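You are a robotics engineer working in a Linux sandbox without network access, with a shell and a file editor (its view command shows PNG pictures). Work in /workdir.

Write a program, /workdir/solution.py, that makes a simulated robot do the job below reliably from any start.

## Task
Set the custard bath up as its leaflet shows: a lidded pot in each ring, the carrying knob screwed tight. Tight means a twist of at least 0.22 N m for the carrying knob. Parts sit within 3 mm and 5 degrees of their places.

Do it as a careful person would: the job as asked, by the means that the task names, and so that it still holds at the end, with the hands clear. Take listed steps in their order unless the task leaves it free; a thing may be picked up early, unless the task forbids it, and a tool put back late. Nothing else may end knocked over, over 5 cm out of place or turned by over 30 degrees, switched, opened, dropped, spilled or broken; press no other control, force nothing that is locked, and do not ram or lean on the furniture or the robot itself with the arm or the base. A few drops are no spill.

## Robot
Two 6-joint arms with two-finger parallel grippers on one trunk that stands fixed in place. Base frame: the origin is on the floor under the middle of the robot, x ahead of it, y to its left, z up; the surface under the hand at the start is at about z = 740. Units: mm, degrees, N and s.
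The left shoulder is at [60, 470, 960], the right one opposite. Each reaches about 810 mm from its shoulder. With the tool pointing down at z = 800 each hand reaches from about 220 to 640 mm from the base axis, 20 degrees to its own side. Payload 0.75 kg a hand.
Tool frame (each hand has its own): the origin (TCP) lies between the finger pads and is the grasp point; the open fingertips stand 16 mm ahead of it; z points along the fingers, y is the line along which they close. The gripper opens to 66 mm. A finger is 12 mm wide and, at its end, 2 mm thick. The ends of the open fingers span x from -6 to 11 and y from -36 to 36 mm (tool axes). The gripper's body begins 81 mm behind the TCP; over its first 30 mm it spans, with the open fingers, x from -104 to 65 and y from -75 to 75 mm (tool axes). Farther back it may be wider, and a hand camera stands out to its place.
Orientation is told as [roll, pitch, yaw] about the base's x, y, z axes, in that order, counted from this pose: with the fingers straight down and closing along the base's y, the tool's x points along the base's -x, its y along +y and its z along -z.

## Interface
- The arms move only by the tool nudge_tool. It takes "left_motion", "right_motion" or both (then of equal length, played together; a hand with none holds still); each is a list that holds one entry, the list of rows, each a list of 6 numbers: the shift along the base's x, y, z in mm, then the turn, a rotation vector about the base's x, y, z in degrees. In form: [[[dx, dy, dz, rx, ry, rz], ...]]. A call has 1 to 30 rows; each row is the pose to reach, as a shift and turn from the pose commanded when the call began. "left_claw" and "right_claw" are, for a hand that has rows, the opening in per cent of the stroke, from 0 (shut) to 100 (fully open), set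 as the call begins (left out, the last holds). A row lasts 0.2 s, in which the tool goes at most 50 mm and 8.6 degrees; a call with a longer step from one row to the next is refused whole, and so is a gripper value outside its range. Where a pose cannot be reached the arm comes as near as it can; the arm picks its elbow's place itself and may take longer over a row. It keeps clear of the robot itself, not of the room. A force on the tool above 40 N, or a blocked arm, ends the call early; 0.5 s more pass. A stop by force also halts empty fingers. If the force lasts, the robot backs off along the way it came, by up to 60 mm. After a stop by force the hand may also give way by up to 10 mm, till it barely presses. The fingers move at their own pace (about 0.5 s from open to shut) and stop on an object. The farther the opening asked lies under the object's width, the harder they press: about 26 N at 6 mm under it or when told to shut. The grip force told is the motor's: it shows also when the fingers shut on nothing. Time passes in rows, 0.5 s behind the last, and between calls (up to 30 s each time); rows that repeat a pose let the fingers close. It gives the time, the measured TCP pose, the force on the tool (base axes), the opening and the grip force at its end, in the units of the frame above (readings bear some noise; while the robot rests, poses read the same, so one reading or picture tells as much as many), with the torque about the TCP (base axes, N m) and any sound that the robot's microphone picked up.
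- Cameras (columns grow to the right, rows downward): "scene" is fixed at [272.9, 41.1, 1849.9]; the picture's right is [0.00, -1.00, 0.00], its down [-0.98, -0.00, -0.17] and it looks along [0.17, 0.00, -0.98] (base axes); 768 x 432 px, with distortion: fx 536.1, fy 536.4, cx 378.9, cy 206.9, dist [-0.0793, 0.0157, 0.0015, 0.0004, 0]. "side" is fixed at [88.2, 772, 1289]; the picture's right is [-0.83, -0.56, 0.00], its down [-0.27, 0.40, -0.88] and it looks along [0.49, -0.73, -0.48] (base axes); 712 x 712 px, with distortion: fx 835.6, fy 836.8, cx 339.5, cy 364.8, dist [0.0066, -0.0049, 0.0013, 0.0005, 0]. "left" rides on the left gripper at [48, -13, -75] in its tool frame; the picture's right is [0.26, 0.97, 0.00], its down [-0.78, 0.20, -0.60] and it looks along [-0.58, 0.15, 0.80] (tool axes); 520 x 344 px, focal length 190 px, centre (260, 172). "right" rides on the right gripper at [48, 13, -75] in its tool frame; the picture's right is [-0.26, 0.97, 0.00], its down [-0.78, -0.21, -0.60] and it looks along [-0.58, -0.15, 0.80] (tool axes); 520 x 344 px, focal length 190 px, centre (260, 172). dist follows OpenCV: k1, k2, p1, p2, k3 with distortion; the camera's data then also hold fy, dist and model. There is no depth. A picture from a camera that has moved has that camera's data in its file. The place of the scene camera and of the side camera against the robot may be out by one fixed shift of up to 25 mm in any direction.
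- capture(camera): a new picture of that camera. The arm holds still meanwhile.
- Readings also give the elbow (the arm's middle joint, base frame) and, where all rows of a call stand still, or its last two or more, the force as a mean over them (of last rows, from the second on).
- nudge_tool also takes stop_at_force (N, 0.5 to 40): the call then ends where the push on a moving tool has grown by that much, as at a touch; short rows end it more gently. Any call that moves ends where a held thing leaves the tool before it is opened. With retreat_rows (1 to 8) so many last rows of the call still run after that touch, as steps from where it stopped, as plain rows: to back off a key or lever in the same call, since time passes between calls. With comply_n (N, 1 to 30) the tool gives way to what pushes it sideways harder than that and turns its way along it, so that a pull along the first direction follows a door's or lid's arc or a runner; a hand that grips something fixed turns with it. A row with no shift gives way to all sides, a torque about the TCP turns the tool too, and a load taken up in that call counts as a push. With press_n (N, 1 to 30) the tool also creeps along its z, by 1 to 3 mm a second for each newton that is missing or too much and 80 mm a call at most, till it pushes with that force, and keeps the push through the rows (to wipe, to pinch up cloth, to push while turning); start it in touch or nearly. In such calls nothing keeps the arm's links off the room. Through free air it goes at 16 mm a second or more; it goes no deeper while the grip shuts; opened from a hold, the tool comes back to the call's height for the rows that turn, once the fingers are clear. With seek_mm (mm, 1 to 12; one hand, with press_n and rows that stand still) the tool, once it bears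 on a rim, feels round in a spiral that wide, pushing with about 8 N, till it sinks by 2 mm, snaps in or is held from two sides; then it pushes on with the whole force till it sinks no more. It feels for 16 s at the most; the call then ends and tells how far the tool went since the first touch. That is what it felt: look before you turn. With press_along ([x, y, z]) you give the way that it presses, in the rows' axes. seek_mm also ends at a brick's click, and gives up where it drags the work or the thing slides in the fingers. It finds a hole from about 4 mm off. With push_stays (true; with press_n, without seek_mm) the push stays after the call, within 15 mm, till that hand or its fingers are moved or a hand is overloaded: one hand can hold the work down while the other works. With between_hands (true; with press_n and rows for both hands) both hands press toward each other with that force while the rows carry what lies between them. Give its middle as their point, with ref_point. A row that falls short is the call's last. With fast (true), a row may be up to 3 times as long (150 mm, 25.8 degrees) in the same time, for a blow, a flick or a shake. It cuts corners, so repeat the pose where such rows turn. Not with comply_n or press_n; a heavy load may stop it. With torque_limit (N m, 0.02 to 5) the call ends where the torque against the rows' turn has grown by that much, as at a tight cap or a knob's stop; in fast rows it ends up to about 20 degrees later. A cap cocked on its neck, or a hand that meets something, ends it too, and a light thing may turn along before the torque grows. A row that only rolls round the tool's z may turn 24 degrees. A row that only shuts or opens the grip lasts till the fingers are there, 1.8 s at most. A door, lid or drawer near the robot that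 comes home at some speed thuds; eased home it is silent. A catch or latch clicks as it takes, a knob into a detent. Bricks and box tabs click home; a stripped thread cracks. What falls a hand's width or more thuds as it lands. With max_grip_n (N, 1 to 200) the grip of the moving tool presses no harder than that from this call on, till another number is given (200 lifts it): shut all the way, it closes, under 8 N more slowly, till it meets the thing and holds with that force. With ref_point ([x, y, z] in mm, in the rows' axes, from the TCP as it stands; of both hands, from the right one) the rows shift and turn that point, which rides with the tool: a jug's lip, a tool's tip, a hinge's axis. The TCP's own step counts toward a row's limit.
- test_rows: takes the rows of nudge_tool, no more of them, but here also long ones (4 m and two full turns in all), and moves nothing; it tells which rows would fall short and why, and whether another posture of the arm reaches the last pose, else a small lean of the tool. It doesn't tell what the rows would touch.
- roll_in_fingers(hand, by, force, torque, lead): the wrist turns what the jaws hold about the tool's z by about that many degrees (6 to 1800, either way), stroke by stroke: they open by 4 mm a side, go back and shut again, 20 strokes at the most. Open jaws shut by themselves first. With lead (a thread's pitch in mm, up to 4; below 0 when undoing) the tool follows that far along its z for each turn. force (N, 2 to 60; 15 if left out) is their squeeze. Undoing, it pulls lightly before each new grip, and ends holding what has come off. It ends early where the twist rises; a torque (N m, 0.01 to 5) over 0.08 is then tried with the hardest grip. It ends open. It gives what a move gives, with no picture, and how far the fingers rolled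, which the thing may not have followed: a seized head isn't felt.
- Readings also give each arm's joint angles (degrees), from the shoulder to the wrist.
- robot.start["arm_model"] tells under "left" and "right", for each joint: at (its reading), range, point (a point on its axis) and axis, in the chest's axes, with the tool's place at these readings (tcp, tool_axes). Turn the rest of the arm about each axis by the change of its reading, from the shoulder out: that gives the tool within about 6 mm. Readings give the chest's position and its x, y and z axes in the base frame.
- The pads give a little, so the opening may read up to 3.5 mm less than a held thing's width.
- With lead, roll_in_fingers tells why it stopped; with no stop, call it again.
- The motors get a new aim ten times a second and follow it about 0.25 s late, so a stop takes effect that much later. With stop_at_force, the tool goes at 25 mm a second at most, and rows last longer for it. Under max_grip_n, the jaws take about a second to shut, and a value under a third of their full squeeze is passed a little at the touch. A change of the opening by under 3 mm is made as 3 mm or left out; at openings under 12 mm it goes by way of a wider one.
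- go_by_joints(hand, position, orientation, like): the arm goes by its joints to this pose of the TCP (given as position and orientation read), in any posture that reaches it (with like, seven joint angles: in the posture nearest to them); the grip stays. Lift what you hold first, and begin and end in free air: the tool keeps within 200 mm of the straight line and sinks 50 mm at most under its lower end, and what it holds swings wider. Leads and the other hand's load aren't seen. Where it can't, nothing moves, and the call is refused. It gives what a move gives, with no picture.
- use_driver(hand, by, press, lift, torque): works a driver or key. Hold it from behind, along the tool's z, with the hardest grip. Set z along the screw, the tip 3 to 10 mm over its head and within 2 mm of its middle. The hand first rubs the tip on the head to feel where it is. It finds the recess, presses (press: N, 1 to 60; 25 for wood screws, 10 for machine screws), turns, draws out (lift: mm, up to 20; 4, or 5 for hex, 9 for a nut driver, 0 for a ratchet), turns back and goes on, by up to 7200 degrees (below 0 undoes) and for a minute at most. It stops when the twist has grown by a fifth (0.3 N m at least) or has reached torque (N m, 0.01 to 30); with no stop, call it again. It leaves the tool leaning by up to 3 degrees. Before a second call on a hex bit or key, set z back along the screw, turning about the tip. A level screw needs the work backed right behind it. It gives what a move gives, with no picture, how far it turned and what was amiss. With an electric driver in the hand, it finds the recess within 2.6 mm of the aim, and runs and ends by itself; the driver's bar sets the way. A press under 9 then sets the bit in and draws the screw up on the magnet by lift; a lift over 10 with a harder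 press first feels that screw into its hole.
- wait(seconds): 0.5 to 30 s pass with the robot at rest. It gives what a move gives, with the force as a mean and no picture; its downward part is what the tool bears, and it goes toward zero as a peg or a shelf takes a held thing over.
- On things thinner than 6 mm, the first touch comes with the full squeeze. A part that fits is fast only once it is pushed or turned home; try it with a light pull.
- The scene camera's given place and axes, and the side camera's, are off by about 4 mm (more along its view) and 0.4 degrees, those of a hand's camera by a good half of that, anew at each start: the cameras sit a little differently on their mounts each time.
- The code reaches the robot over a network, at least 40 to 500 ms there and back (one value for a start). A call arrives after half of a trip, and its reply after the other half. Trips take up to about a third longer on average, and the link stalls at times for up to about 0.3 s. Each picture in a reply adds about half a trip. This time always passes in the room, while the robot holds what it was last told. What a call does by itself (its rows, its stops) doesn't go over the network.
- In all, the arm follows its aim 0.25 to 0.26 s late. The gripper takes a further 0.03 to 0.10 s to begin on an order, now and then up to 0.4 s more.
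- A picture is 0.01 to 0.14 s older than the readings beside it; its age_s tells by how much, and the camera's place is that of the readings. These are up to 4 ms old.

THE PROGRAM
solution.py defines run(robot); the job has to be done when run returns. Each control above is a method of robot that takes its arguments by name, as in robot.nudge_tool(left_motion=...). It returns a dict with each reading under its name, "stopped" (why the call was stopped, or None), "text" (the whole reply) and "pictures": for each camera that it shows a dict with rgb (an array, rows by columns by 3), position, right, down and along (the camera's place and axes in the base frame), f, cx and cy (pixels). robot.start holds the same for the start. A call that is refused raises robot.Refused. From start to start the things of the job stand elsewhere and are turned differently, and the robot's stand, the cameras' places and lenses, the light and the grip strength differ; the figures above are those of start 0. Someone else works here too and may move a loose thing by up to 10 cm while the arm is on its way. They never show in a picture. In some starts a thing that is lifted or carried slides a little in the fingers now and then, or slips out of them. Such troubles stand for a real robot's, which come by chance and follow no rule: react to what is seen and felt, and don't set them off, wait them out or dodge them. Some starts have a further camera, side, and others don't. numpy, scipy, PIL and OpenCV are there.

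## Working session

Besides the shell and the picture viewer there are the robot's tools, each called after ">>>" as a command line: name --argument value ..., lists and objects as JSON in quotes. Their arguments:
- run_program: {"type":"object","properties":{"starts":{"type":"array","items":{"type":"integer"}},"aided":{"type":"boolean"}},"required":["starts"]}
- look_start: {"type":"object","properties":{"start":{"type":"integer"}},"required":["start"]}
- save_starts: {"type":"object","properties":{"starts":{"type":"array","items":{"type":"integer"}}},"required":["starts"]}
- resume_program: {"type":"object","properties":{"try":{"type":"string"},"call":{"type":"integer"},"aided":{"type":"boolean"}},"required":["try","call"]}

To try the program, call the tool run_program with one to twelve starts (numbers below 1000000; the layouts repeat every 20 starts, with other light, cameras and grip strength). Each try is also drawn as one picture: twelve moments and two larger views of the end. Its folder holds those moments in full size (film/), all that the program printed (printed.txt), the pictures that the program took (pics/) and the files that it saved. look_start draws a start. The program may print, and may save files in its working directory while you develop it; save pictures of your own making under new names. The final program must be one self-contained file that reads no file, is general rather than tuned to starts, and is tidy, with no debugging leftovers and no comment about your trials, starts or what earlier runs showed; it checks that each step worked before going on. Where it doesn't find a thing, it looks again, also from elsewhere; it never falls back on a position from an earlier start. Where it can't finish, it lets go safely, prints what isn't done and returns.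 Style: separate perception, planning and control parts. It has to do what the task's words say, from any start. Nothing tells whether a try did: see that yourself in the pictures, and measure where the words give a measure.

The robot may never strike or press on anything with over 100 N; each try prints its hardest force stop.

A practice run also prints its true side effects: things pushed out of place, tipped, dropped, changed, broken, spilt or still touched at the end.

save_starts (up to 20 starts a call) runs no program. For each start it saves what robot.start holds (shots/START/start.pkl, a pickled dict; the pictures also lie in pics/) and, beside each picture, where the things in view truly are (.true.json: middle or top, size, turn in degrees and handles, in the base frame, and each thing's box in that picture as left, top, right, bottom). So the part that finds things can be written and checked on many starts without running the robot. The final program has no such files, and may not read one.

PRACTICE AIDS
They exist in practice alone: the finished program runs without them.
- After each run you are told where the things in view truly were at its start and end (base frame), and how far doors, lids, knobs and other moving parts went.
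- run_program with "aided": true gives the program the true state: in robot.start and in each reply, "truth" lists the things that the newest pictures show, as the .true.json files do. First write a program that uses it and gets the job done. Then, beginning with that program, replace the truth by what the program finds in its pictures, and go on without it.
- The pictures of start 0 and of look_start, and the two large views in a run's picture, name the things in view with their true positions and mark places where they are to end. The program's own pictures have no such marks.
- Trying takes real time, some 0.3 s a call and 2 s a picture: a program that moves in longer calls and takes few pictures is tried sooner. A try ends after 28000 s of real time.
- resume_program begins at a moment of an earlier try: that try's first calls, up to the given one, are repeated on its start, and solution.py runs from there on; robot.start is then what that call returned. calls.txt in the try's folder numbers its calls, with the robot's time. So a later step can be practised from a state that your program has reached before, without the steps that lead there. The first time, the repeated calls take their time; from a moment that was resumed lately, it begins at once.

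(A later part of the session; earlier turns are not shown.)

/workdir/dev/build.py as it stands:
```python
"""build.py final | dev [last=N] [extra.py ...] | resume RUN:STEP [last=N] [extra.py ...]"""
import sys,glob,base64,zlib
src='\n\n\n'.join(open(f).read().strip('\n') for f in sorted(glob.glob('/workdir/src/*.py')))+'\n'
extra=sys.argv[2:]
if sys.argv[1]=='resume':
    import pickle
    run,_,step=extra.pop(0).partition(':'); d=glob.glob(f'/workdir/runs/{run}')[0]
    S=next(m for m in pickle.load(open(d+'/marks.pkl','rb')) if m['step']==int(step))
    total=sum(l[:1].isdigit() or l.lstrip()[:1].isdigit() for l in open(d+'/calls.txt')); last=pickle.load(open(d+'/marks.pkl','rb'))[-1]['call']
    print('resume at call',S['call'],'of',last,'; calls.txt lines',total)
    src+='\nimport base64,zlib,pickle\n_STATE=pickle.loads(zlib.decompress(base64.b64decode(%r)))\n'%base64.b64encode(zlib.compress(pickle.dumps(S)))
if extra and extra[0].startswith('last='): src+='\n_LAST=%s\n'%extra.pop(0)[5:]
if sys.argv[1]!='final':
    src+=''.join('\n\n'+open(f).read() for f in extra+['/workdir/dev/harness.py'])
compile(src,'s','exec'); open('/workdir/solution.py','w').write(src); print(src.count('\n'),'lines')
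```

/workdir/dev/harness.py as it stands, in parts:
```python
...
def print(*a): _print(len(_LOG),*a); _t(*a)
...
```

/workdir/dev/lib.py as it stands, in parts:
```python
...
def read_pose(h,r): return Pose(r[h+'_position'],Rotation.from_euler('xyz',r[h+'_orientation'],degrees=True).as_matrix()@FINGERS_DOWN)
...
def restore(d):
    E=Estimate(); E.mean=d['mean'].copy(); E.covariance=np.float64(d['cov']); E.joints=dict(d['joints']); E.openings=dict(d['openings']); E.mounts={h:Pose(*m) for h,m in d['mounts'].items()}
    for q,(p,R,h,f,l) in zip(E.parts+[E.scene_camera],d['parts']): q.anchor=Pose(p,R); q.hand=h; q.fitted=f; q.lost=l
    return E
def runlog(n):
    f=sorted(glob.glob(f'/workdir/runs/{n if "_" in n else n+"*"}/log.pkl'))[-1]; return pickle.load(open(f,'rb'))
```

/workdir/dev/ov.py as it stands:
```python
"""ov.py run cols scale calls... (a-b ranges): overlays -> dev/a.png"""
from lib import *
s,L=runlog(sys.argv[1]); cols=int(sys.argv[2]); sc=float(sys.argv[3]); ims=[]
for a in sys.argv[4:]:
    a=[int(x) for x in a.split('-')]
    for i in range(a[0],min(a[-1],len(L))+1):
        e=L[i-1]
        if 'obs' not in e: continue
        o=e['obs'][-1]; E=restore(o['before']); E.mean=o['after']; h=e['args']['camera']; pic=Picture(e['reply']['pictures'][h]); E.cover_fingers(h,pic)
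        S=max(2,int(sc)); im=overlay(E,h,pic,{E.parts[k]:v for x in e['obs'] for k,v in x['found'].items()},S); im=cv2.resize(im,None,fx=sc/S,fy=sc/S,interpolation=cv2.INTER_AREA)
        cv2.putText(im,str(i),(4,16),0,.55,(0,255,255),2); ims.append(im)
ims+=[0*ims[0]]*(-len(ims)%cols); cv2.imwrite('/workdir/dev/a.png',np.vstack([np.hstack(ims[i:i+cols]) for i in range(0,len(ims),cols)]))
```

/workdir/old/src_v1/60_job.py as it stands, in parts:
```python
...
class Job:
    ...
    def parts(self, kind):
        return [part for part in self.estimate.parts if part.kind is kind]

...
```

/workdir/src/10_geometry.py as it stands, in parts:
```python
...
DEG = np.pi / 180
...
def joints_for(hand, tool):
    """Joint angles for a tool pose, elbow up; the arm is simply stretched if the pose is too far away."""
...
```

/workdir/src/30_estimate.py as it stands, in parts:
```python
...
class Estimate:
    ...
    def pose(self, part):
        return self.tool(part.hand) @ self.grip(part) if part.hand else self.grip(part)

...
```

>>> run_program --starts '[5,0]' --aided true

```text
start 5: the program ran to its end; ended at 986 s after 471 calls; force stops 0; side effects: none; picture: runs/016_start5/film.png
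truly, at the start (base frame, mm): water bath pan middle [493.0, -20.0, 802.0], turned -79.0 degrees; perforated steel trivet middle [592.0, 340.0, 764.0], turned -96.0 degrees; spacer sleeve middle [613.0, 192.0, 757.0], turned -96.0 degrees; four-ring pot holder middle [622.0, -392.0, 783.0], turned -89.0 degrees; custard pot middle [549.0, -238.0, 779.0], turned -89.0 degrees; pot lid middle [506.0, 204.0, 765.0], turned -96.0 degrees; custard pot middle [464.0, -239.0, 779.0], turned -89.0 degrees; pot lid middle [432.0, 217.0, 765.0], turned -96.0 degrees; custard pot middle [466.0, -324.0, 779.0], turned -89.0 degrees; pot lid middle [441.0, 301.0, 765.0], turned -96.0 degrees; custard pot middle [467.0, -409.0, 779.0], turned -89.0 degrees; pot lid middle [450.0, 386.0, 765.0], turned -96.0 degrees; carrying knob middle [649.0, -241.0, 764.0], turned -89.0 degrees; pot board middle [566.0, -337.0, 745.0], turned -89.0 degrees; checked napkin middle [475.0, -644.0, 758.0], its own corners [[512.0, -611.0, 741.0], [571.0, -702.0, 741.0], [487.0, -741.0, 741.0], [345.0, -535.0, 741.0]], 28% lying open; trivet board middle [545.0, 305.0, 745.0], turned -96.0 degrees
truly, at the end (base frame, mm): water bath pan middle [337.0, -33.0, 802.0], turned -82.0 degrees; perforated steel trivet middle [337.0, -34.0, 759.0], turned 170.0 degrees; spacer sleeve middle [337.0, -34.0, 780.0], turned -117.0 degrees; four-ring pot holder middle [337.0, -33.0, 820.0], turned -81.0 degrees; custard pot middle [291.0, 2.0, 783.0], turned -141.0 degrees; pot lid middle [506.0, 204.0, 765.0], turned -96.0 degrees; custard pot middle [371.0, 14.0, 783.0], turned -100.0 degrees; pot lid middle [432.0, 217.0, 765.0], turned -96.0 degrees; custard pot middle [385.0, -67.0, 783.0], turned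 0.0 degrees; pot lid middle [441.0, 301.0, 765.0], turned -96.0 degrees; custard pot middle [303.0, -79.0, 783.0], turned -40.0 degrees; pot lid middle [450.0, 386.0, 765.0], turned -96.0 degrees; carrying knob middle [337.0, -33.0, 868.0], turned -73.0 degrees; checked napkin middle [475.0, -644.0, 758.0], its own corners [[512.0, -611.0, 741.0], [571.0, -702.0, 741.0], [487.0, -741.0, 741.0], [345.0, -535.0, 741.0]], 28% lying open; trivet board middle [545.0, 305.0, 745.0], turned -96.0 degrees; pot board middle [566.0, -337.0, 745.0], turned -89.0 degrees
243    ! ['stopped in row 13 (right hand): the torque grew by the amount asked; the commanded pose is now the measured one']
248   twist 0.411
394 the pan is nowhere to be seen; trying again
413 the pan is nowhere to be seen; trying again
432 the pan is nowhere to be seen; trying again
451 the pan is nowhere to be seen; trying again
470 Giving up: the pan is nowhere to be seen. Not done: put the lid on pot 1; put the lid on pot 2; put the lid on pot 3; put the lid on pot 4; slide the pan back to where it stood; take the hands clear.
471 pics 145 clock 986 real s 1209 cpu 65

start 0: the program ran to its end; ended at 1069 s after 574 calls; force stops 0; side effects: none; picture: runs/016_start0/film.png
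truly, at the start (base frame, mm): water bath pan middle [546.0, -28.0, 802.0], turned -86.0 degrees; perforated steel trivet middle [584.0, 329.0, 764.0], turned -98.0 degrees; spacer sleeve middle [601.0, 181.0, 757.0], turned -98.0 degrees; four-ring pot holder middle [610.0, -385.0, 783.0], turned -90.0 degrees; custard pot middle [540.0, -230.0, 779.0], turned -90.0 degrees; pot lid middle [494.0, 195.0, 765.0], turned -98.0 degrees; custard pot middle [455.0, -230.0, 779.0], turned -90.0 degrees; pot lid middle [420.0, 210.0, 765.0], turned -98.0 degrees; custard pot middle [455.0, -315.0, 779.0], turned -90.0 degrees; pot lid middle [431.0, 294.0, 765.0], turned -98.0 degrees; custard pot middle [455.0, -400.0, 779.0], turned -90.0 degrees; pot lid middle [443.0, 378.0, 765.0], turned -98.0 degrees; carrying knob middle [640.0, -235.0, 764.0], turned -90.0 degrees; pot board middle [555.0, -330.0, 745.0], turned -90.0 degrees; trivet board middle [536.0, 295.0, 745.0], turned -98.0 degrees
truly, at the end (base frame, mm): water bath pan middle [344.0, -24.0, 802.0], turned 58.0 degrees; perforated steel trivet middle [343.0, -25.0, 759.0], turned -32.0 degrees; spacer sleeve middle [344.0, -24.0, 780.0], turned -32.0 degrees; four-ring pot holder middle [344.0, -25.0, 820.0], turned 148.0 degrees; custard pot middle [551.0, -226.0, 779.0], turned -110.0 degrees; pot lid middle [494.0, 195.0, 765.0], turned -98.0 degrees; custard pot middle [496.0, -268.0, 779.0], turned -84.0 degrees; pot lid middle [420.0, 210.0, 765.0], turned -98.0 degrees; custard pot middle [456.0, -315.0, 779.0], turned -90.0 degrees; pot lid middle [431.0, 294.0, 765.0], turned -98.0 degrees; custard pot middle [456.0, -400.0, 779.0], turned -90.0 degrees; pot lid middle [443.0, 378.0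, 765.0], turned -98.0 degrees; carrying knob middle [344.0, -24.0, 868.0], turned 41.0 degrees; checked napkin middle [475.0, -644.0, 758.0], its own corners [[512.0, -611.0, 741.0], [571.0, -702.0, 741.0], [487.0, -741.0, 741.0], [345.0, -535.0, 741.0]], 28% lying open; pot board middle [556.0, -330.0, 745.0], turned -90.0 degrees; trivet board middle [536.0, 295.0, 745.0], turned -98.0 degrees
64 the trivet does not sit right; trying again
79 there is no way to carry the trivet; trying again
81    ! ["stopped in row 6 (right hand): the force on the tool changed by as much as was asked; the commanded pose now lies on the row's line, as far along as the tool 
144   sunk False sleeve off [-0.4 -3.1 72.4] tilt 0.7
309    ! ['stopped in row 12 (right hand): the torque grew by the amount asked; the commanded pose is now the measured one']
315   twist 0.509
339   sunk False pot off [ 1.8  2.  35. ] tilt 0.8
347   sunk False pot off [ 2.1  2.1 35.5] tilt 0.9
353   sunk False pot off [ 1.3  3.1 35.4] tilt 0.8
361   sunk False pot off [ 1.9  1.2 35.5] tilt 0.6
363 the pot does not go down into its place; trying again
385 the pot is not where it should be; trying again
408   sunk False pot off [ 1.4  1.1 35.4] tilt 0.8
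418   sunk False pot off [ 1.3  2.8 35.5] tilt 0.7
424   sunk False pot off [ 2.3  2.4 35.5] tilt 0.9
432   sunk False pot off [ 1.7  2.5 35.2] tilt 0.7
434 the pot does not go down into its place; trying again
471   sunk False pot off [ 1.4  1.7 35.5] tilt 0.5
477   sunk False pot off [ 1.7  1.8 35.2] tilt 0.5
485   sunk False pot off [ 1.9  2.2 35.2] tilt 0.6
491   sunk False pot off [ 1.8  2.4 35.4] tilt 0.8
493 the pot does not go down into its place; trying again
532   sunk False pot off [ 0.6  1.6 35.5] tilt 0.5
542   sunk False pot off [ 1.3  1.9 35.3] tilt 0.5
548   sunk False pot off [ 0.2  0.2 35.1] tilt 0.2
554   sunk False pot off [ 0.7  1.4 35.4] tilt 0.6
556 Giving up: the pot does not go down into its place. Not done: set pot 1 in its ring; set pot 2 in its ring; set pot 3 in its ring; set pot 4 in its ring; put the lid on pot 1; put the lid on pot 2; put the lid on pot 3; put the lid on pot 4; slide the pan back to where it stood; take the hands clear.
574 pics 186 clock 1069 real s 1469 cpu 46
```

```bash
cd /workdir; cat runs/016_start5/trace.txt | cut -c1-150
```

```text
0 STEP 0 get the arms ready t 0
4 STEP 1 draw the pan within reach t 5
5   placed pan 0 [500.9 -10.1 740. ] 100
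5   placed trivet 1 [601.4 348.8 750. ] 0
5   placed lid 5 [439.6 224.  750. ] 0
5   placed lid 4 [515.3 210.4 750. ] 0
5   placed lid 3 [450.4 308.4 750. ] 0
5   placed lid 2 [460.5 393.6 750. ] 0
5   placed sleeve 6 [623.5 199.5 750. ] 0
5   placed pot 10 [ 471.3 -228.8  750. ] 0
5   placed pot 9 [ 474.4 -313.1  750. ] 0
5   placed pot 8 [ 474.7 -399.   750. ] 0
5   placed pot 7 [ 557.  -229.4  750. ] 0
5   placed knob 11 [ 656.8 -232.   750. ] 24
5   placed holder 12 [ 628.1 -381.5  750. ] 0
14   at pan right lean 10 az 94 q [ 51.3  48.7  68.1   5.7  57.8 -47.1] [495.  -16.3 740. ]
15   pinch pan 4.3
27 STEP 2 put the trivet on the post t 50
40   at trivet left lean 20 az 10 q [-17.4  39.8  88.6  15.6  32.8 142.2] [589.3 343.  750.8]
41   pinch trivet 25.9
49   lined trivet off [  0.3  -0.3 120.7] tilt 0.6
58   sunk True trivet off [ 0.4 -0.1 -2.2] tilt 0.3
63   set trivet off [-0.3 -0.6 -0.4] tilt 0.5
63 STEP 3 put the sleeve on the post t 124
76   at sleeve left lean 25 az 350 q [-29.8  50.4  70.9  14.   33.7 152.1] [609.2 196.5 750.5]
77   pinch sleeve 27.8
84   lined sleeve off [-0.2 -0.8 95.9] tilt 0.2
92   sunk True sleeve off [-0.3 -0.7  0.5] tilt 0.3
97   set sleeve off [ 0.5 -0.3 -0.2] tilt 2.6
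97 STEP 4 put the holder on the post t 191
110   at holder right lean 5 az 0 q [ 9.  52.2 54.9 -3.5 70.1  8. ] [ 626.1 -384.3  751.8]
111   pinch holder 20.5
120   lined holder off [-0.9 -0.5 81.1] tilt 0.3
127   sunk True holder off [-0.5  2.1  1.1] tilt 0.4
132   set holder off [-0.3  0.4  0.4] tilt 0.2
132 STEP 5 start the knob on its thread t 258
145   at knob right lean 25 az 40 q [ 19.3  56.6  56.2  10.   46.7 -28.4] [ 653.  -232.9  750.2]
146   pinch knob 36.2
153   lined knob off [-0.6  0.5 14.5] tilt 0.2
155   sunk True knob off [0.8 0.2 2.6] tilt 0.3
160   set knob off [ 0.4 -0.2  2.7] tilt 0.6
170   at knob right lean 0 az 10 q [ 13.9  18.6 131.5  -2.4  31.6   3.3] [ 350.9 -399.1  741.2]
171   pinch knob 36.5
178   lined knob off [0.2 1.  9.6] tilt 0.7
179   sunk True knob off [ 0.1  1.2 -0.1] tilt 0.5
187 STEP 6 screw the knob tight t 366
192   pinch knob 36.2
200   pinch knob 36.2
209   pinch knob 36.5
217   pinch knob 36.2
225   pinch knob 36.2
233   pinch knob 36.5
242   pinch knob 36.2
243    ! ['stopped in row 13 (right hand): the torque grew by the amount asked; the commanded pose is now the measured one']
248   twist 0.411
251 STEP 7 set pot 1 in its ring t 516
264   at pot right lean 5 az 40 q [ 29.9  33.   92.3  -1.1  52.  -11.5] [ 467.1 -234.2  750.1]
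265   pinch pot 51.3
272   lined pot off [ 0.   0.8 38.5] tilt 0.2
277   sunk True pot off [ 0.7  0.3 -0.5] tilt 0.2
282   set pot off [ 0.1 -0.3  0. ] tilt 0.5
282 STEP 8 set pot 2 in its ring t 572
294   at pot right lean 5 az 30 q [25.8 46.7 66.4 -2.  64.5 -4.5] [ 553.1 -231.   749.1]
295   pinch pot 51.0
302   lined pot off [ 0.1  0.3 38.4] tilt 0.0
307   sunk True pot off [ 1.1  0.5 -0.1] tilt 0.3
312   set pot off [0.7 1.6 0.1] tilt 0.6
312 STEP 9 set pot 3 in its ring t 628
324   at pot right lean 5 az 40 q [ 19.8  28.2 101.5   0.   48.1 -22.2] [ 469.6 -318.   750.4]
325   pinch pot 51.3
332   lined pot off [ 0.6 -1.4 37.8] tilt 0.3
337   sunk True pot off [ 0.7  0.4 -0.5] tilt 0.3
342   set pot off [ 0.7  0.1 -0.3] tilt 0.3
342 STEP 10 set pot 4 in its ring t 681
353   at pot right lean 5 az 10 q [  9.3  25.2 106.6  -2.4  45.6  -0.9] [ 471.8 -402.7  750.5]
354   pinch pot 51.0
363   lined pot off [ 0.5 -0.4 40.6] tilt 0.2
368   sunk True pot off [ 0.7  0.6 -0.1] tilt 0.2
373   set pot off [-0.   0.3  0.4] tilt 0.5
373 STEP 11 put the lid on pot 1 t 737
394 the pan is nowhere to be seen; trying again
394 STEP 11 put the lid on pot 1 t 788
413 the pan is nowhere to be seen; trying again
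413 STEP 11 put the lid on pot 1 t 836
432 the pan is nowhere to be seen; trying again
432 STEP 11 put the lid on pot 1 t 884
451 the pan is nowhere to be seen; trying again
451 STEP 11 put the lid on pot 1 t 932
470 Giving up: the pan is nowhere to be seen. Not done: put the lid on pot 1; put the lid on pot 2; put the lid on pot 3; put the lid on pot 4; slide 
471 pics 145 clock 986 real s 1209 cpu 65
```

```bash
cd /workdir && head -75 runs/016_start0/trace.txt | cut -c1-150
```

```text
0 STEP 0 get the arms ready t 0
4 STEP 1 draw the pan within reach t 5
5   placed pan 0 [535.5 -34.  740. ] 92
5   placed trivet 1 [572.  323.2 750. ] 0
5   placed lid 5 [409.7 202.7 750. ] 0
5   placed lid 4 [419.9 286.  750. ] 0
5   placed lid 3 [482.9 187.4 750. ] 0
5   placed lid 2 [431.2 371.2 750. ] 0
5   placed sleeve 6 [590.5 175.5 750. ] 0
5   placed pot 10 [ 447.6 -235.6  750. ] 0
5   placed pot 9 [ 531.3 -235.6  750. ] 0
5   placed pot 8 [ 447.6 -320.4  750. ] 0
5   placed pot 7 [ 448.6 -406.3  750. ] 0
5   placed knob 11 [ 631.2 -240.4  750. ] 20
5   placed holder 12 [ 599.7 -387.6  750. ] 0
14   at pan right lean 15 az 86 q [ 47.3  52.6  61.5   8.5  54.  -43.2] [538.8 -24.9 740. ]
15   pinch pan 4.0
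29 STEP 2 put the trivet on the post t 53
42   at trivet left lean 20 az 50 q [-23.1  46.3  75.8  24.2  53.4  93.4] [577.2 328.4 741.3]
43   pinch trivet 26.4
50   lined trivet off [ -0.6   0.1 122. ] tilt 0.1
59   sunk True trivet off [-2.  -0.2 -3.6] tilt 0.2
64   set trivet off [-5.7  0.4  0.9] tilt 1.6
64 the trivet does not sit right; trying again
64 STEP 2 put the trivet on the post t 120
76   at trivet right lean 20 az 110 q [ 51.6  44.4  80.8  21.2  48.2 107.3] [342.7 -16.8 744.5]
77   pinch trivet 26.0
79 there is no way to carry the trivet; trying again
81    ! ["stopped in row 6 (right hand): the force on the tool changed by as much as was asked; the commanded pose now lies on the row's line, as far 
84 STEP 2 put the trivet on the post t 161
97   at trivet right lean 20 az 30 q [  62.4   40.5   88.7  -20.2   36.1 -133.9] [340.4 -17.1 744.6]
98   pinch trivet 26.4
104   lined trivet off [ -0.4   0.6 121.9] tilt 0.3
113   sunk True trivet off [-0.   0.2 -0.5] tilt 0.2
118   set trivet off [ 0.3 -0.  -0.3] tilt 0.4
118 STEP 3 put the sleeve on the post t 225
130   at sleeve left lean 25 az 350 q [-31.6  50.3  70.5  15.5  36.2 148.3] [594.6 182.4 747.3]
131   pinch sleeve 27.9
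141   lined sleeve off [ 0.4  0.5 95.9] tilt 0.3
144   sunk False sleeve off [-0.4 -3.1 72.4] tilt 0.7
153   lined sleeve off [-0.3 -1.  96.5] tilt 0.2
161   sunk True sleeve off [-0.4 -0.3 -0.8] tilt 0.2
166   set sleeve off [-0.2 -0.7  0.1] tilt 0.5
166 STEP 4 put the holder on the post t 316
178   at holder right lean 5 az 0 q [10.2 48.1 62.6 -4.  65.2 12.1] [ 609.8 -379.   750.7]
179   pinch holder 20.5
186   lined holder off [-0.1  0.1 80.3] tilt 0.1
193   sunk True holder off [0.9 0.5 1. ] tilt 0.4
198   set holder off [0.4 0.2 0.1] tilt 0.3
198 STEP 5 start the knob on its thread t 375
211   at knob right lean 20 az 20 q [23.3 55.4 57.1 -4.3 48.1  5.4] [ 637.3 -229.6  750.1]
212   pinch knob 36.6
218   lined knob off [-0.2 -0.1 14.2] tilt 0.2
220   sunk True knob off [ 6.9  0.2 10.4] tilt 1.6
225   set knob off [ 6.4  0.7 10.8] tilt 0.6
234   at knob right lean 0 az 10 q [ 8.3 45.2 75.7 -2.8 60.  -0.5] [ 567.  -399.5  750.7]
235   pinch knob 36.3
244   lined knob off [-1.   0.5  9. ] tilt 0.5
245   sunk True knob off [ 0.  -0.1  0.4] tilt 0.0
253 STEP 6 screw the knob tight t 476
257   pinch knob 36.6
265   pinch knob 36.3
274   pinch knob 36.3
282   pinch knob 36.3
291   pinch knob 36.6
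300   pinch knob 36.3
308   pinch knob 36.3
309    ! ['stopped in row 12 (right hand): the torque grew by the amount asked; the commanded pose is now the measured one']
315   twist 0.509
318 STEP 7 set pot 1 in its ring t 623
330   at pot right lean 5 az 210 q [32.  38.  83.2 -2.5 65.2  3.3] [ 455.6 -226.1  750.7]
331   pinch pot 51.1
338   lined pot off [-0.8 -0.6 39.6] tilt 0.2
339   sunk False pot off [ 1.8  2.  35. ] tilt 0.8
346   lined pot off [-0.2 -0.  39.4] tilt 0.1
```

```bash
cd /workdir/dev && cat > tw.py <<'EOF'
"""tw.py run a-b : twist readings"""
from lib import *
s,L=runlog(sys.argv[1]); a=[int(x) for x in sys.argv[2].split('-')]
np.set_printoptions(precision=2)
for i in range(a[0],min(a[-1],len(L))+1):
    e=L[i-1]; r=e['reply']
    if e['name']=='capture':
        o=e.get('obs')
        if o:
            E=restore(o[-1]['before']); E.mean=o[-1]['after']; print(i,'capture',[''.join(f"{k}{'+' if v else '-'}" for k,v in x['found'].items()) for x in o],'pan',E.pose(E.parts[0]).p,round(E.pose(E.parts[0]).yaw/DEG,1),'knob',E.pose(E.parts[11]).p,round(E.pose(E.parts[11]).yaw/DEG))
        continue
    h='left' if 'left_motion' in e['args'] or e['args'].get('hand')=='left' else 'right'
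    P=read_pose(h,r); q=joints_for(h,P)
    print(i,e['name'][:5],h[0],len(e['args'].get(h+'_motion',[[]])[0]),'z',round(P.p[2],1),'roll',round(q[5]/DEG,1),'tw',round(-P.R[:,2]@r[h+'_ft_torque'],2),'F',np.array(r[h+'_wrist_force']).round(),'w',r[h+'_gripper_width'],r[h+'_grasp_force'],(r['stopped'] or '')[:20])
EOF
python tw.py 016_start0 298-318; python tw.py 016_start5 232-251
```

```text
298 nudge r 3 z 878.1 roll -150.1 tw 0.04 F [10. 15. -2.] w 50.5 0.1 
299 nudge r 3 z 883.0 roll -149.9 tw 0.02 F [2. 2. 0.] w 50.5 0.1 
300 nudge r 4 z 883.1 roll -149.8 tw -0.03 F [-2. -3.  1.] w 36.3 26.1 
301 nudge r 20 z 882.6 roll 7.2 tw 0.08 F [-3. -2. -1.] w 36.3 25.8 
302 nudge r 18 z 881.9 roll 149.6 tw 0.06 F [-11. -16.  -1.] w 36.3 26.5 
303 nudge r 2 z 881.9 roll 149.6 tw -0.07 F [-2. -3.  0.] w 36.3 26.0 
304 nudge r 4 z 882.1 roll 149.6 tw -0.04 F [-2. -3. -2.] w 50.2 0.1 
305 nudge r 13 z 883.1 roll -149.5 tw 0.01 F [1. 4. 0.] w 50.2 0.0 
306 capture ['12-0+1+11+6-'] pan [341.73 -21.23 740.06] 92.2 knob [341.87 -20.51 853.34] -123
307 nudge r 3 z 878.9 roll -149.9 tw -0.05 F [ 6. 10.  0.] w 50.2 0.1 
308 nudge r 4 z 878.9 roll -150.0 tw -0.01 F [ 6.  9. -0.] w 36.3 26.0 
309 nudge r 20 z 878.6 roll -65.5 tw -0.36 F [-6. -6.  0.] w 36.3 25.8 stopped in row 12 (r
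310 go_by r 0 z 878.6 roll -65.6 tw 0.04 F [-4. -6.  0.] w 36.3 26.5 
311 nudge r 3 z 878.5 roll -65.6 tw -0.01 F [4. 6. 6.] w 36.3 26.4 
312 nudge r 3 z 878.6 roll -65.5 tw 0.11 F [3. 4. 7.] w 36.3 26.0 
313 nudge r 3 z 878.6 roll -65.4 tw 0.32 F [5. 7. 7.] w 36.3 25.7 
314 nudge r 3 z 878.6 roll -65.1 tw 0.35 F [5. 5. 7.] w 36.3 25.9 
315 nudge r 3 z 878.6 roll -64.3 tw 0.49 F [-4. -7.  2.] w 36.3 26.1 
316 nudge r 2 z 878.6 roll -64.1 tw -0.05 F [-4. -5.  0.] w 36.3 25.7 
317 nudge r 4 z 878.9 roll -64.1 tw -0.02 F [-2. -4. -3.] w 50.5 0.0 
318 capture ['12-0+1+11+6-'] pan [341.56 -21.51 740.06] 76.9 knob [342.73 -20.85 852.84] 151
232 nudge r 3 z 881.5 roll -149.9 tw 0.03 F [-2. -2. -1.] w 50.2 0.1 
233 nudge r 4 z 881.6 roll -149.9 tw 0.05 F [-4. -5.  0.] w 36.5 33.3 
234 nudge r 20 z 881.1 roll 7.8 tw 0.04 F [-1. -2.  0.] w 36.5 33.2 
235 nudge r 18 z 880.7 roll 149.7 tw 0.06 F [3. 5. 1.] w 36.5 33.0 
236 nudge r 2 z 880.7 roll 149.7 tw -0.01 F [ 0. -2.  1.] w 36.5 33.3 
237 nudge r 4 z 880.8 roll 149.7 tw -0.02 F [-1. -2. -2.] w 50.5 0.0 
238 nudge r 13 z 881.7 roll -149.5 tw -0.01 F [ 6. 10.  1.] w 50.5 0.1 
239 capture ['12+0+1+11+6-'] pan [338.79 -26.9  740.  ] 99.0 knob [339.04 -26.31 852.89] 133
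240 nudge r 3 z 879.5 roll -149.8 tw -0.02 F [ 0.  0. -1.] w 50.5 0.0 
241 nudge r 3 z 879.7 roll -149.2 tw 0.01 F [-3. -7. -3.] w 50.5 0.2 
242 nudge r 4 z 880.1 roll -149.3 tw 0.05 F [ -6. -12.  -1.] w 36.2 33.4 
243 nudge r 20 z 879.8 roll -55.5 tw -0.29 F [ 8. 12.  6.] w 36.2 33.6 stopped in row 13 (r
244 go_by r 0 z 879.8 roll -55.7 tw -0.03 F [-2. -2.  1.] w 36.2 32.8 
245 nudge r 3 z 879.6 roll -55.8 tw -0.0 F [-1. -2.  6.] w 36.2 32.8 
246 nudge r 3 z 879.6 roll -55.8 tw 0.13 F [-3. -6.  4.] w 36.2 33.1 
247 nudge r 3 z 879.6 roll -55.7 tw 0.32 F [-3. -5.  4.] w 36.2 33.2 
248 nudge r 3 z 879.6 roll -55.4 tw 0.43 F [-1. -5.  5.] w 36.2 32.4 
249 nudge r 2 z 879.6 roll -55.2 tw -0.02 F [-5. -8. -1.] w 36.2 33.3 
250 nudge r 4 z 879.6 roll -55.2 tw 0.04 F [6. 8. 1.] w 50.2 0.1 
251 capture ['12+0+1+11+6-'] pan [338.5  -28.01 740.  ] 98.5 knob [338.32 -27.75 852.66] 39
```

View /workdir/runs/016_start0/film.png

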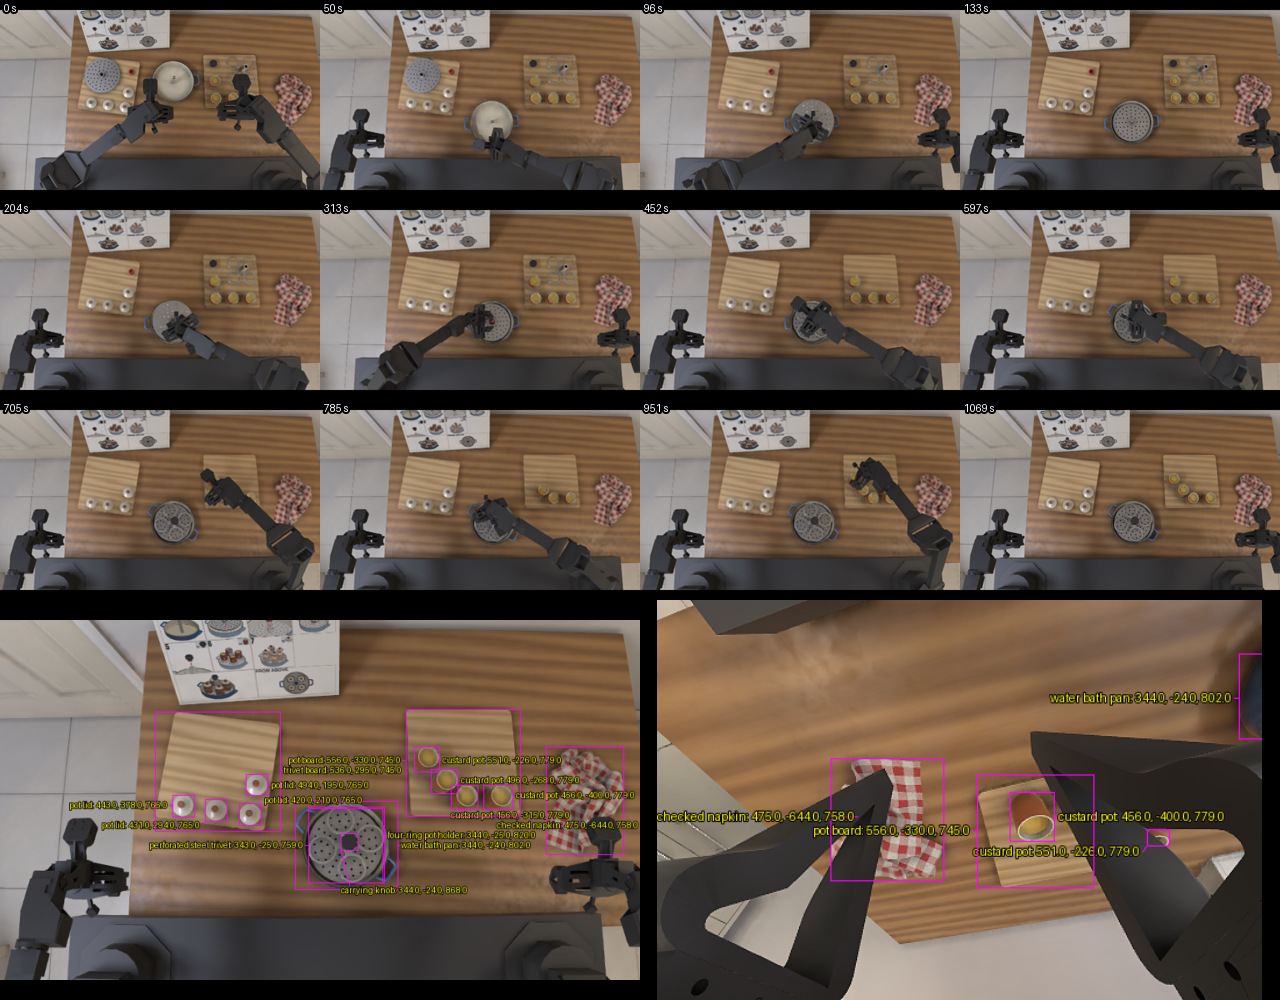

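```bash
cd /workdir/dev && python tw.py 016_start5 110-373 | grep capture | cut -c1-110 | awk 'NR%1==0' | head -90; python ov.py 016_start0 3 1 64 198 306 318 336 338
```

```text
113 capture ['12+11+'] pan [340.77 -20.18 739.97] 99.6 knob [ 653.64 -233.53  750.65] 23
116 capture ['12+0+1+6+'] pan [341.16 -20.67 739.97] 99.6 knob [ 652.14 -233.04  750.53] 23
118 capture ['12+0+1+6+'] pan [340.93 -21.04 739.97] 99.7 knob [ 652.38 -232.89  750.39] 23
120 capture ['12+0+1+6+'] pan [340.96 -21.14 739.97] 99.7 knob [ 652.51 -232.88  750.3 ] 22
128 capture ['12+0+1+6-5-10+'] pan [341.4  -19.69 739.97] 99.7 knob [ 652.96 -233.3   750.39] 23
132 capture ['12+0+1+6-'] pan [341.42 -19.59 739.97] 99.6 knob [ 652.99 -233.32  750.41] 23
140 capture ['11+'] pan [341.47 -19.64 739.97] 99.7 knob [ 651.96 -232.9   750.41] 23
142 capture ['11+'] pan [341.49 -19.55 739.97] 99.7 knob [ 652.68 -232.89  750.35] 23
144 capture ['11+'] pan [341.55 -19.56 739.97] 99.7 knob [ 652.97 -232.91  750.21] 24
148 capture ['11+'] pan [341.55 -19.56 739.97] 99.7 knob [ 654.19 -231.61  771.85] 23
151 capture ['11+'] pan [341.55 -19.56 739.97] 99.7 knob [ 347.82 -400.74  768.67] -130
153 capture ['11+'] pan [341.55 -19.56 739.97] 99.7 knob [ 349.35 -399.53  754.5 ] -130
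156 capture ['11+'] pan [341.55 -19.56 739.97] 99.7 knob [ 350.66 -400.05  742.72] -130
160 capture ['11+'] pan [341.55 -19.55 739.97] 99.7 knob [ 350.36 -400.23  742.75] -129
165 capture ['8+11+9+'] pan [341.28 -19.38 739.97] 99.7 knob [ 350.84 -399.31  741.72] -128
167 capture ['11+8+9+'] pan [341.16 -19.31 739.97] 99.7 knob [ 351.17 -399.21  741.31] -128
169 capture ['11+8+9+'] pan [341.02 -19.44 739.96] 99.7 knob [ 350.91 -399.1   741.23] -129
173 capture ['11+8+'] pan [341.02 -19.43 739.96] 99.7 knob [ 351.51 -399.8   763.36] -130
176 capture ['12+0+1+11+6-'] pan [341.4  -19.59 739.97] 99.6 knob [341.73 -18.67 878.58] -100
178 capture ['12+0+1+11+6-'] pan [341.52 -19.57 739.97] 99.6 knob [341.75 -18.6  869.57] -100
180 capture ['12+0+1+11+6-'] pan [341.76 -19.23 739.97] 99.6 knob [341.51 -18.68 860.05] -100
189 capture ['12+0+1+11+6-'] pan [340.75 -19.45 739.98] 100.2 knob [341.06 -18.72 859.07] 128
198 capture ['12+0+1+11+6-'] pan [340.14 -20.21 739.99] 100.4 knob [340.25 -19.5  858.14] -172
206 capture ['12+0+1+11+6-'] pan [339.9  -21.8  739.99] 100.0 knob [340.06 -21.33 857.17] -110
215 capture ['12+0+1+11+6-'] pan [339.62 -23.45 739.99] 99.3 knob [339.76 -23.1  855.99] -50
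223 capture ['12+0+1+11+6-'] pan [339.46 -24.29 740.  ] 99.3 knob [339.59 -23.8  854.96] 11
231 capture ['12+0+1+11+6-'] pan [339.07 -25.92 740.  ] 99.0 knob [339.42 -25.4  853.98] 73
239 capture ['12+0+1+11+6-'] pan [338.79 -26.9  740.  ] 99.0 knob [339.04 -26.31 852.89] 133
251 capture ['12+0+1+11+6-'] pan [338.5  -28.01 740.  ] 98.5 knob [338.32 -27.75 852.66] 39
258 capture ['0+12+10+9+7+'] pan [338.55 -28.1  739.99] 98.5 knob [338.45 -27.91 852.64] 39
260 capture ['0-10+9+7+'] pan [338.55 -28.08 740.  ] 98.5 knob [338.47 -27.9  852.64] 39
262 capture ['10+9+7+'] pan [338.64 -27.99 739.99] 98.5 knob [338.55 -27.82 852.64] 39
267 capture ['10+9+7+'] pan [338.64 -27.98 739.99] 98.5 knob [338.55 -27.81 852.64] 39
270 capture ['12+0+11+10+'] pan [338.42 -28.46 739.99] 98.6 knob [338.41 -28.15 852.67] 39
272 capture ['12+0+11+10+'] pan [338.41 -28.44 739.99] 98.6 knob [338.4  -28.06 852.63] 39
278 capture ['12+0+10+'] pan [338.44 -28.36 739.99] 98.7 knob [338.44 -27.99 852.66] 39
282 capture ['12+0+11+10+4+'] pan [337.99 -27.96 739.99] 98.8 knob [337.94 -27.52 852.58] 39
289 capture ['7+'] pan [338.08 -27.84 739.99] 98.8 knob [338.   -27.43 852.57] 39
291 capture ['7+'] pan [338.16 -27.82 739.99] 98.9 knob [338.07 -27.41 852.57] 39
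293 capture ['7+'] pan [338.19 -27.81 739.99] 98.9 knob [338.09 -27.41 852.57] 39
297 capture ['7+'] pan [338.19 -27.81 739.99] 98.9 knob [338.09 -27.41 852.57] 39
300 capture ['12+0+1+7+11+10+'] pan [338.13 -27.91 739.98] 98.8 knob [338.08 -27.6  852.65] 39
302 capture ['12+0+1+7+11+10+'] pan [338.07 -27.89 739.98] 98.8 knob [338.1  -27.65 852.65] 39
308 capture ['12+0+1+7+10+'] pan [338.14 -27.91 739.98] 98.8 knob [338.17 -27.68 852.63] 39
312 capture ['12+0+1+7+11+10+6-'] pan [338.16 -27.92 739.98] 98.8 knob [338.2  -27.73 852.63] 40
319 capture ['0+9+8+'] pan [338.33 -28.21 739.98] 98.8 knob [338.37 -28.01 852.62] 39
321 capture ['9+8+'] pan [338.38 -28.19 739.98] 98.8 knob [338.41 -27.99 852.62] 40
323 capture ['9+8+'] pan [338.38 -28.19 739.98] 98.8 knob [338.41 -27.99 852.62] 40
327 capture ['9+8+'] pan [338.38 -28.19 739.98] 98.8 knob [338.42 -27.99 852.62] 40
330 capture ['12+0+1+9+11+10+7+'] pan [338.33 -28.56 739.98] 98.8 knob [338.27 -28.32 852.68] 39
332 capture ['12+0+1+9+11+10+7+'] pan [338.35 -28.58 739.98] 98.8 knob [338.26 -28.33 852.71] 39
338 capture ['12+0+1+9+10+7+6+'] pan [338.28 -28.57 739.98] 98.8 knob [338.18 -28.31 852.69] 39
342 capture ['12+0+1+9+11+10+7+6+'] pan [338.28 -28.56 739.98] 98.8 knob [338.19 -28.3  852.7 ] 39
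348 capture ['8+'] pan [338.26 -28.57 739.98] 98.8 knob [338.16 -28.31 852.7 ] 39
350 capture ['8+'] pan [338.28 -28.58 739.98] 98.8 knob [338.18 -28.32 852.7 ] 39
352 capture ['8+'] pan [338.27 -28.57 739.98] 98.8 knob [338.17 -28.32 852.69] 39
356 capture ['8+'] pan [338.27 -28.57 739.98] 98.8 knob [338.17 -28.32 852.69] 39
359 capture ['12+0+1+8+11+7+10+'] pan [338.23 -28.65 739.98] 98.7 knob [338.14 -28.4  852.69] 39
361 capture ['12+0+1+8+11+7+9+10+'] pan [338.27 -28.7  739.98] 98.7 knob [338.2  -28.45 852.68] 39
363 capture ['12+0+1+8+11+7+9+10+'] pan [338.28 -28.72 739.98] 98.7 knob [338.22 -28.48 852.68] 39
369 capture ['12+0+1+8+7+9+10+'] pan [338.29 -28.72 739.98] 98.7 knob [338.23 -28.49 852.67] 39
373 capture ['12+0+1+8+11+7+9+10+6+'] pan [338.29 -28.72 739.98] 98.7 knob [338.23 -28.5  852.67] 39
```

View /workdir/dev/a.png

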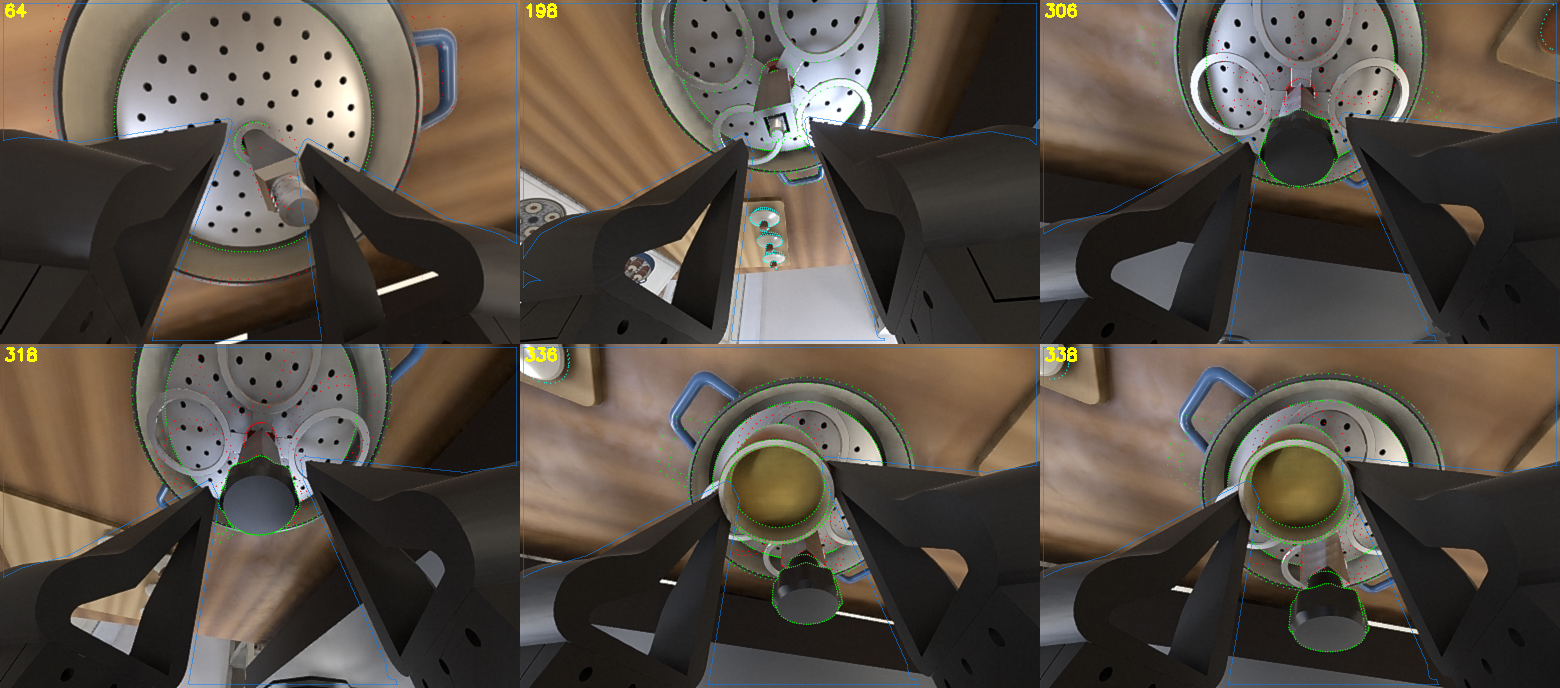

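```bash
cd /workdir/dev && python tw.py 016_start0 243-298 | grep -v "nudge r [24] "; python ov.py 016_start0 4 .75 246 255 263 271 280 288 297 306
```

```text
243 nudge r 3 z 894.6 roll 8.4 tw -0.0 F [-1. -1. -2.] w 36.3 25.8 
244 capture ['12+0+1+11+6-'] pan [341.92 -16.62 740.05] 92.7 knob [340.88 -16.08 869.09] 20
245 nudge r 5 z 885.9 roll 7.9 tw -0.01 F [-0.  0.  2.] w 36.3 26.1 
246 capture ['12+0+1+11+6-'] pan [341.73 -16.5  740.05] 92.7 knob [342.06 -16.69 860.36] 20
247 nudge r 10 z 885.7 roll -145.4 tw -0.71 F [-1. -0. -0.] w 36.3 26.1 
248 nudge r 20 z 885.5 roll 80.0 tw 0.09 F [-1. -1. -1.] w 36.3 26.0 
249 nudge r 6 z 885.3 roll 149.5 tw 0.03 F [2. 1. 1.] w 36.3 26.1 
250 nudge r 3 z 885.4 roll 149.7 tw -0.01 F [ -4.  -6. -10.] w 36.3 26.4 
251 nudge r 3 z 885.4 roll 149.6 tw -0.01 F [4. 6. 1.] w 36.3 26.0 
254 nudge r 13 z 885.8 roll -149.6 tw 0.02 F [-2. -2. -2.] w 50.2 0.0 
255 capture ['12-0+1+11+6-'] pan [342.34 -17.23 740.06] 92.2 knob [342.02 -16.62 859.3 ] -127
256 nudge r 3 z 884.5 roll -149.8 tw -0.02 F [-4. -6. -4.] w 50.2 0.1 
258 nudge r 20 z 884.3 roll 7.7 tw 0.08 F [3. 5. 0.] w 36.6 26.4 
259 nudge r 18 z 883.6 roll 149.7 tw 0.02 F [-6. -8. -4.] w 36.6 26.0 
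262 nudge r 13 z 884.1 roll -149.8 tw -0.07 F [ 0.  2. -2.] w 50.5 0.0 
263 capture ['12-0+1+11+6-'] pan [342.35 -17.84 740.06] 91.9 knob [342.3  -16.95 858.45] -66
264 nudge r 3 z 884.5 roll -150.0 tw -0.01 F [ 2.  3. -2.] w 50.5 0.1 
266 nudge r 20 z 884.0 roll 7.4 tw 0.07 F [ 0.  2. -0.] w 36.3 26.1 
267 nudge r 18 z 883.7 roll 149.5 tw 0.07 F [ -7. -12.  -2.] w 36.3 25.9 
270 nudge r 13 z 884.0 roll -149.5 tw -0.02 F [ 1.  1. -2.] w 50.5 0.0 
271 capture ['12-0+1+11+6+'] pan [342.25 -18.6  740.06] 92.0 knob [341.99 -17.86 857.46] -6
272 nudge r 3 z 883.8 roll -149.8 tw 0.01 F [ 8. 14.  1.] w 50.5 0.1 
273 nudge r 3 z 883.1 roll -149.5 tw -0.05 F [-3. -5. -3.] w 50.5 0.1 
275 nudge r 20 z 882.9 roll 7.8 tw 0.05 F [6. 8. 1.] w 36.3 26.0 
276 nudge r 18 z 882.3 roll 149.8 tw 0.1 F [-4. -6. -0.] w 36.3 26.2 
279 nudge r 13 z 882.8 roll -149.5 tw -0.02 F [ 3.  4. -0.] w 50.2 0.0 
280 capture ['12-0+1+11+6-'] pan [342.1  -19.12 740.06] 91.4 knob [341.81 -18.49 856.22] 55
281 nudge r 3 z 883.1 roll -149.6 tw -0.02 F [-0. -0. -2.] w 50.2 0.1 
283 nudge r 20 z 882.7 roll 7.8 tw 0.01 F [-3. -3. -0.] w 36.3 26.5 
284 nudge r 18 z 882.4 roll 150.1 tw 0.05 F [-3. -5.  0.] w 36.3 25.9 
287 nudge r 13 z 882.8 roll -149.3 tw -0.03 F [ 2.  6. -1.] w 50.5 0.2 
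288 capture ['12-0+1+11+6-'] pan [341.9  -19.57 740.06] 91.3 knob [341.85 -18.95 855.33] 116
289 nudge r 3 z 879.7 roll -149.4 tw -0.0 F [-3. -4. -4.] w 50.5 0.1 
290 nudge r 3 z 880.2 roll -149.8 tw 0.02 F [-6. -9. -4.] w 50.5 0.1 
292 nudge r 20 z 879.9 roll 7.9 tw 0.09 F [-2. -2.  0.] w 36.6 25.7 
293 nudge r 18 z 879.5 roll 150.0 tw 0.07 F [ -9. -15.  -4.] w 36.6 26.1 
296 nudge r 13 z 879.9 roll -150.0 tw -0.02 F [ 8. 14.  0.] w 50.5 0.1 
297 capture ['12-0+1+11+6-'] pan [341.71 -20.63 740.06] 92.3 knob [342.01 -19.97 854.29] 177
298 nudge r 3 z 878.1 roll -150.1 tw 0.04 F [10. 15. -2.] w 50.5 0.1 
```

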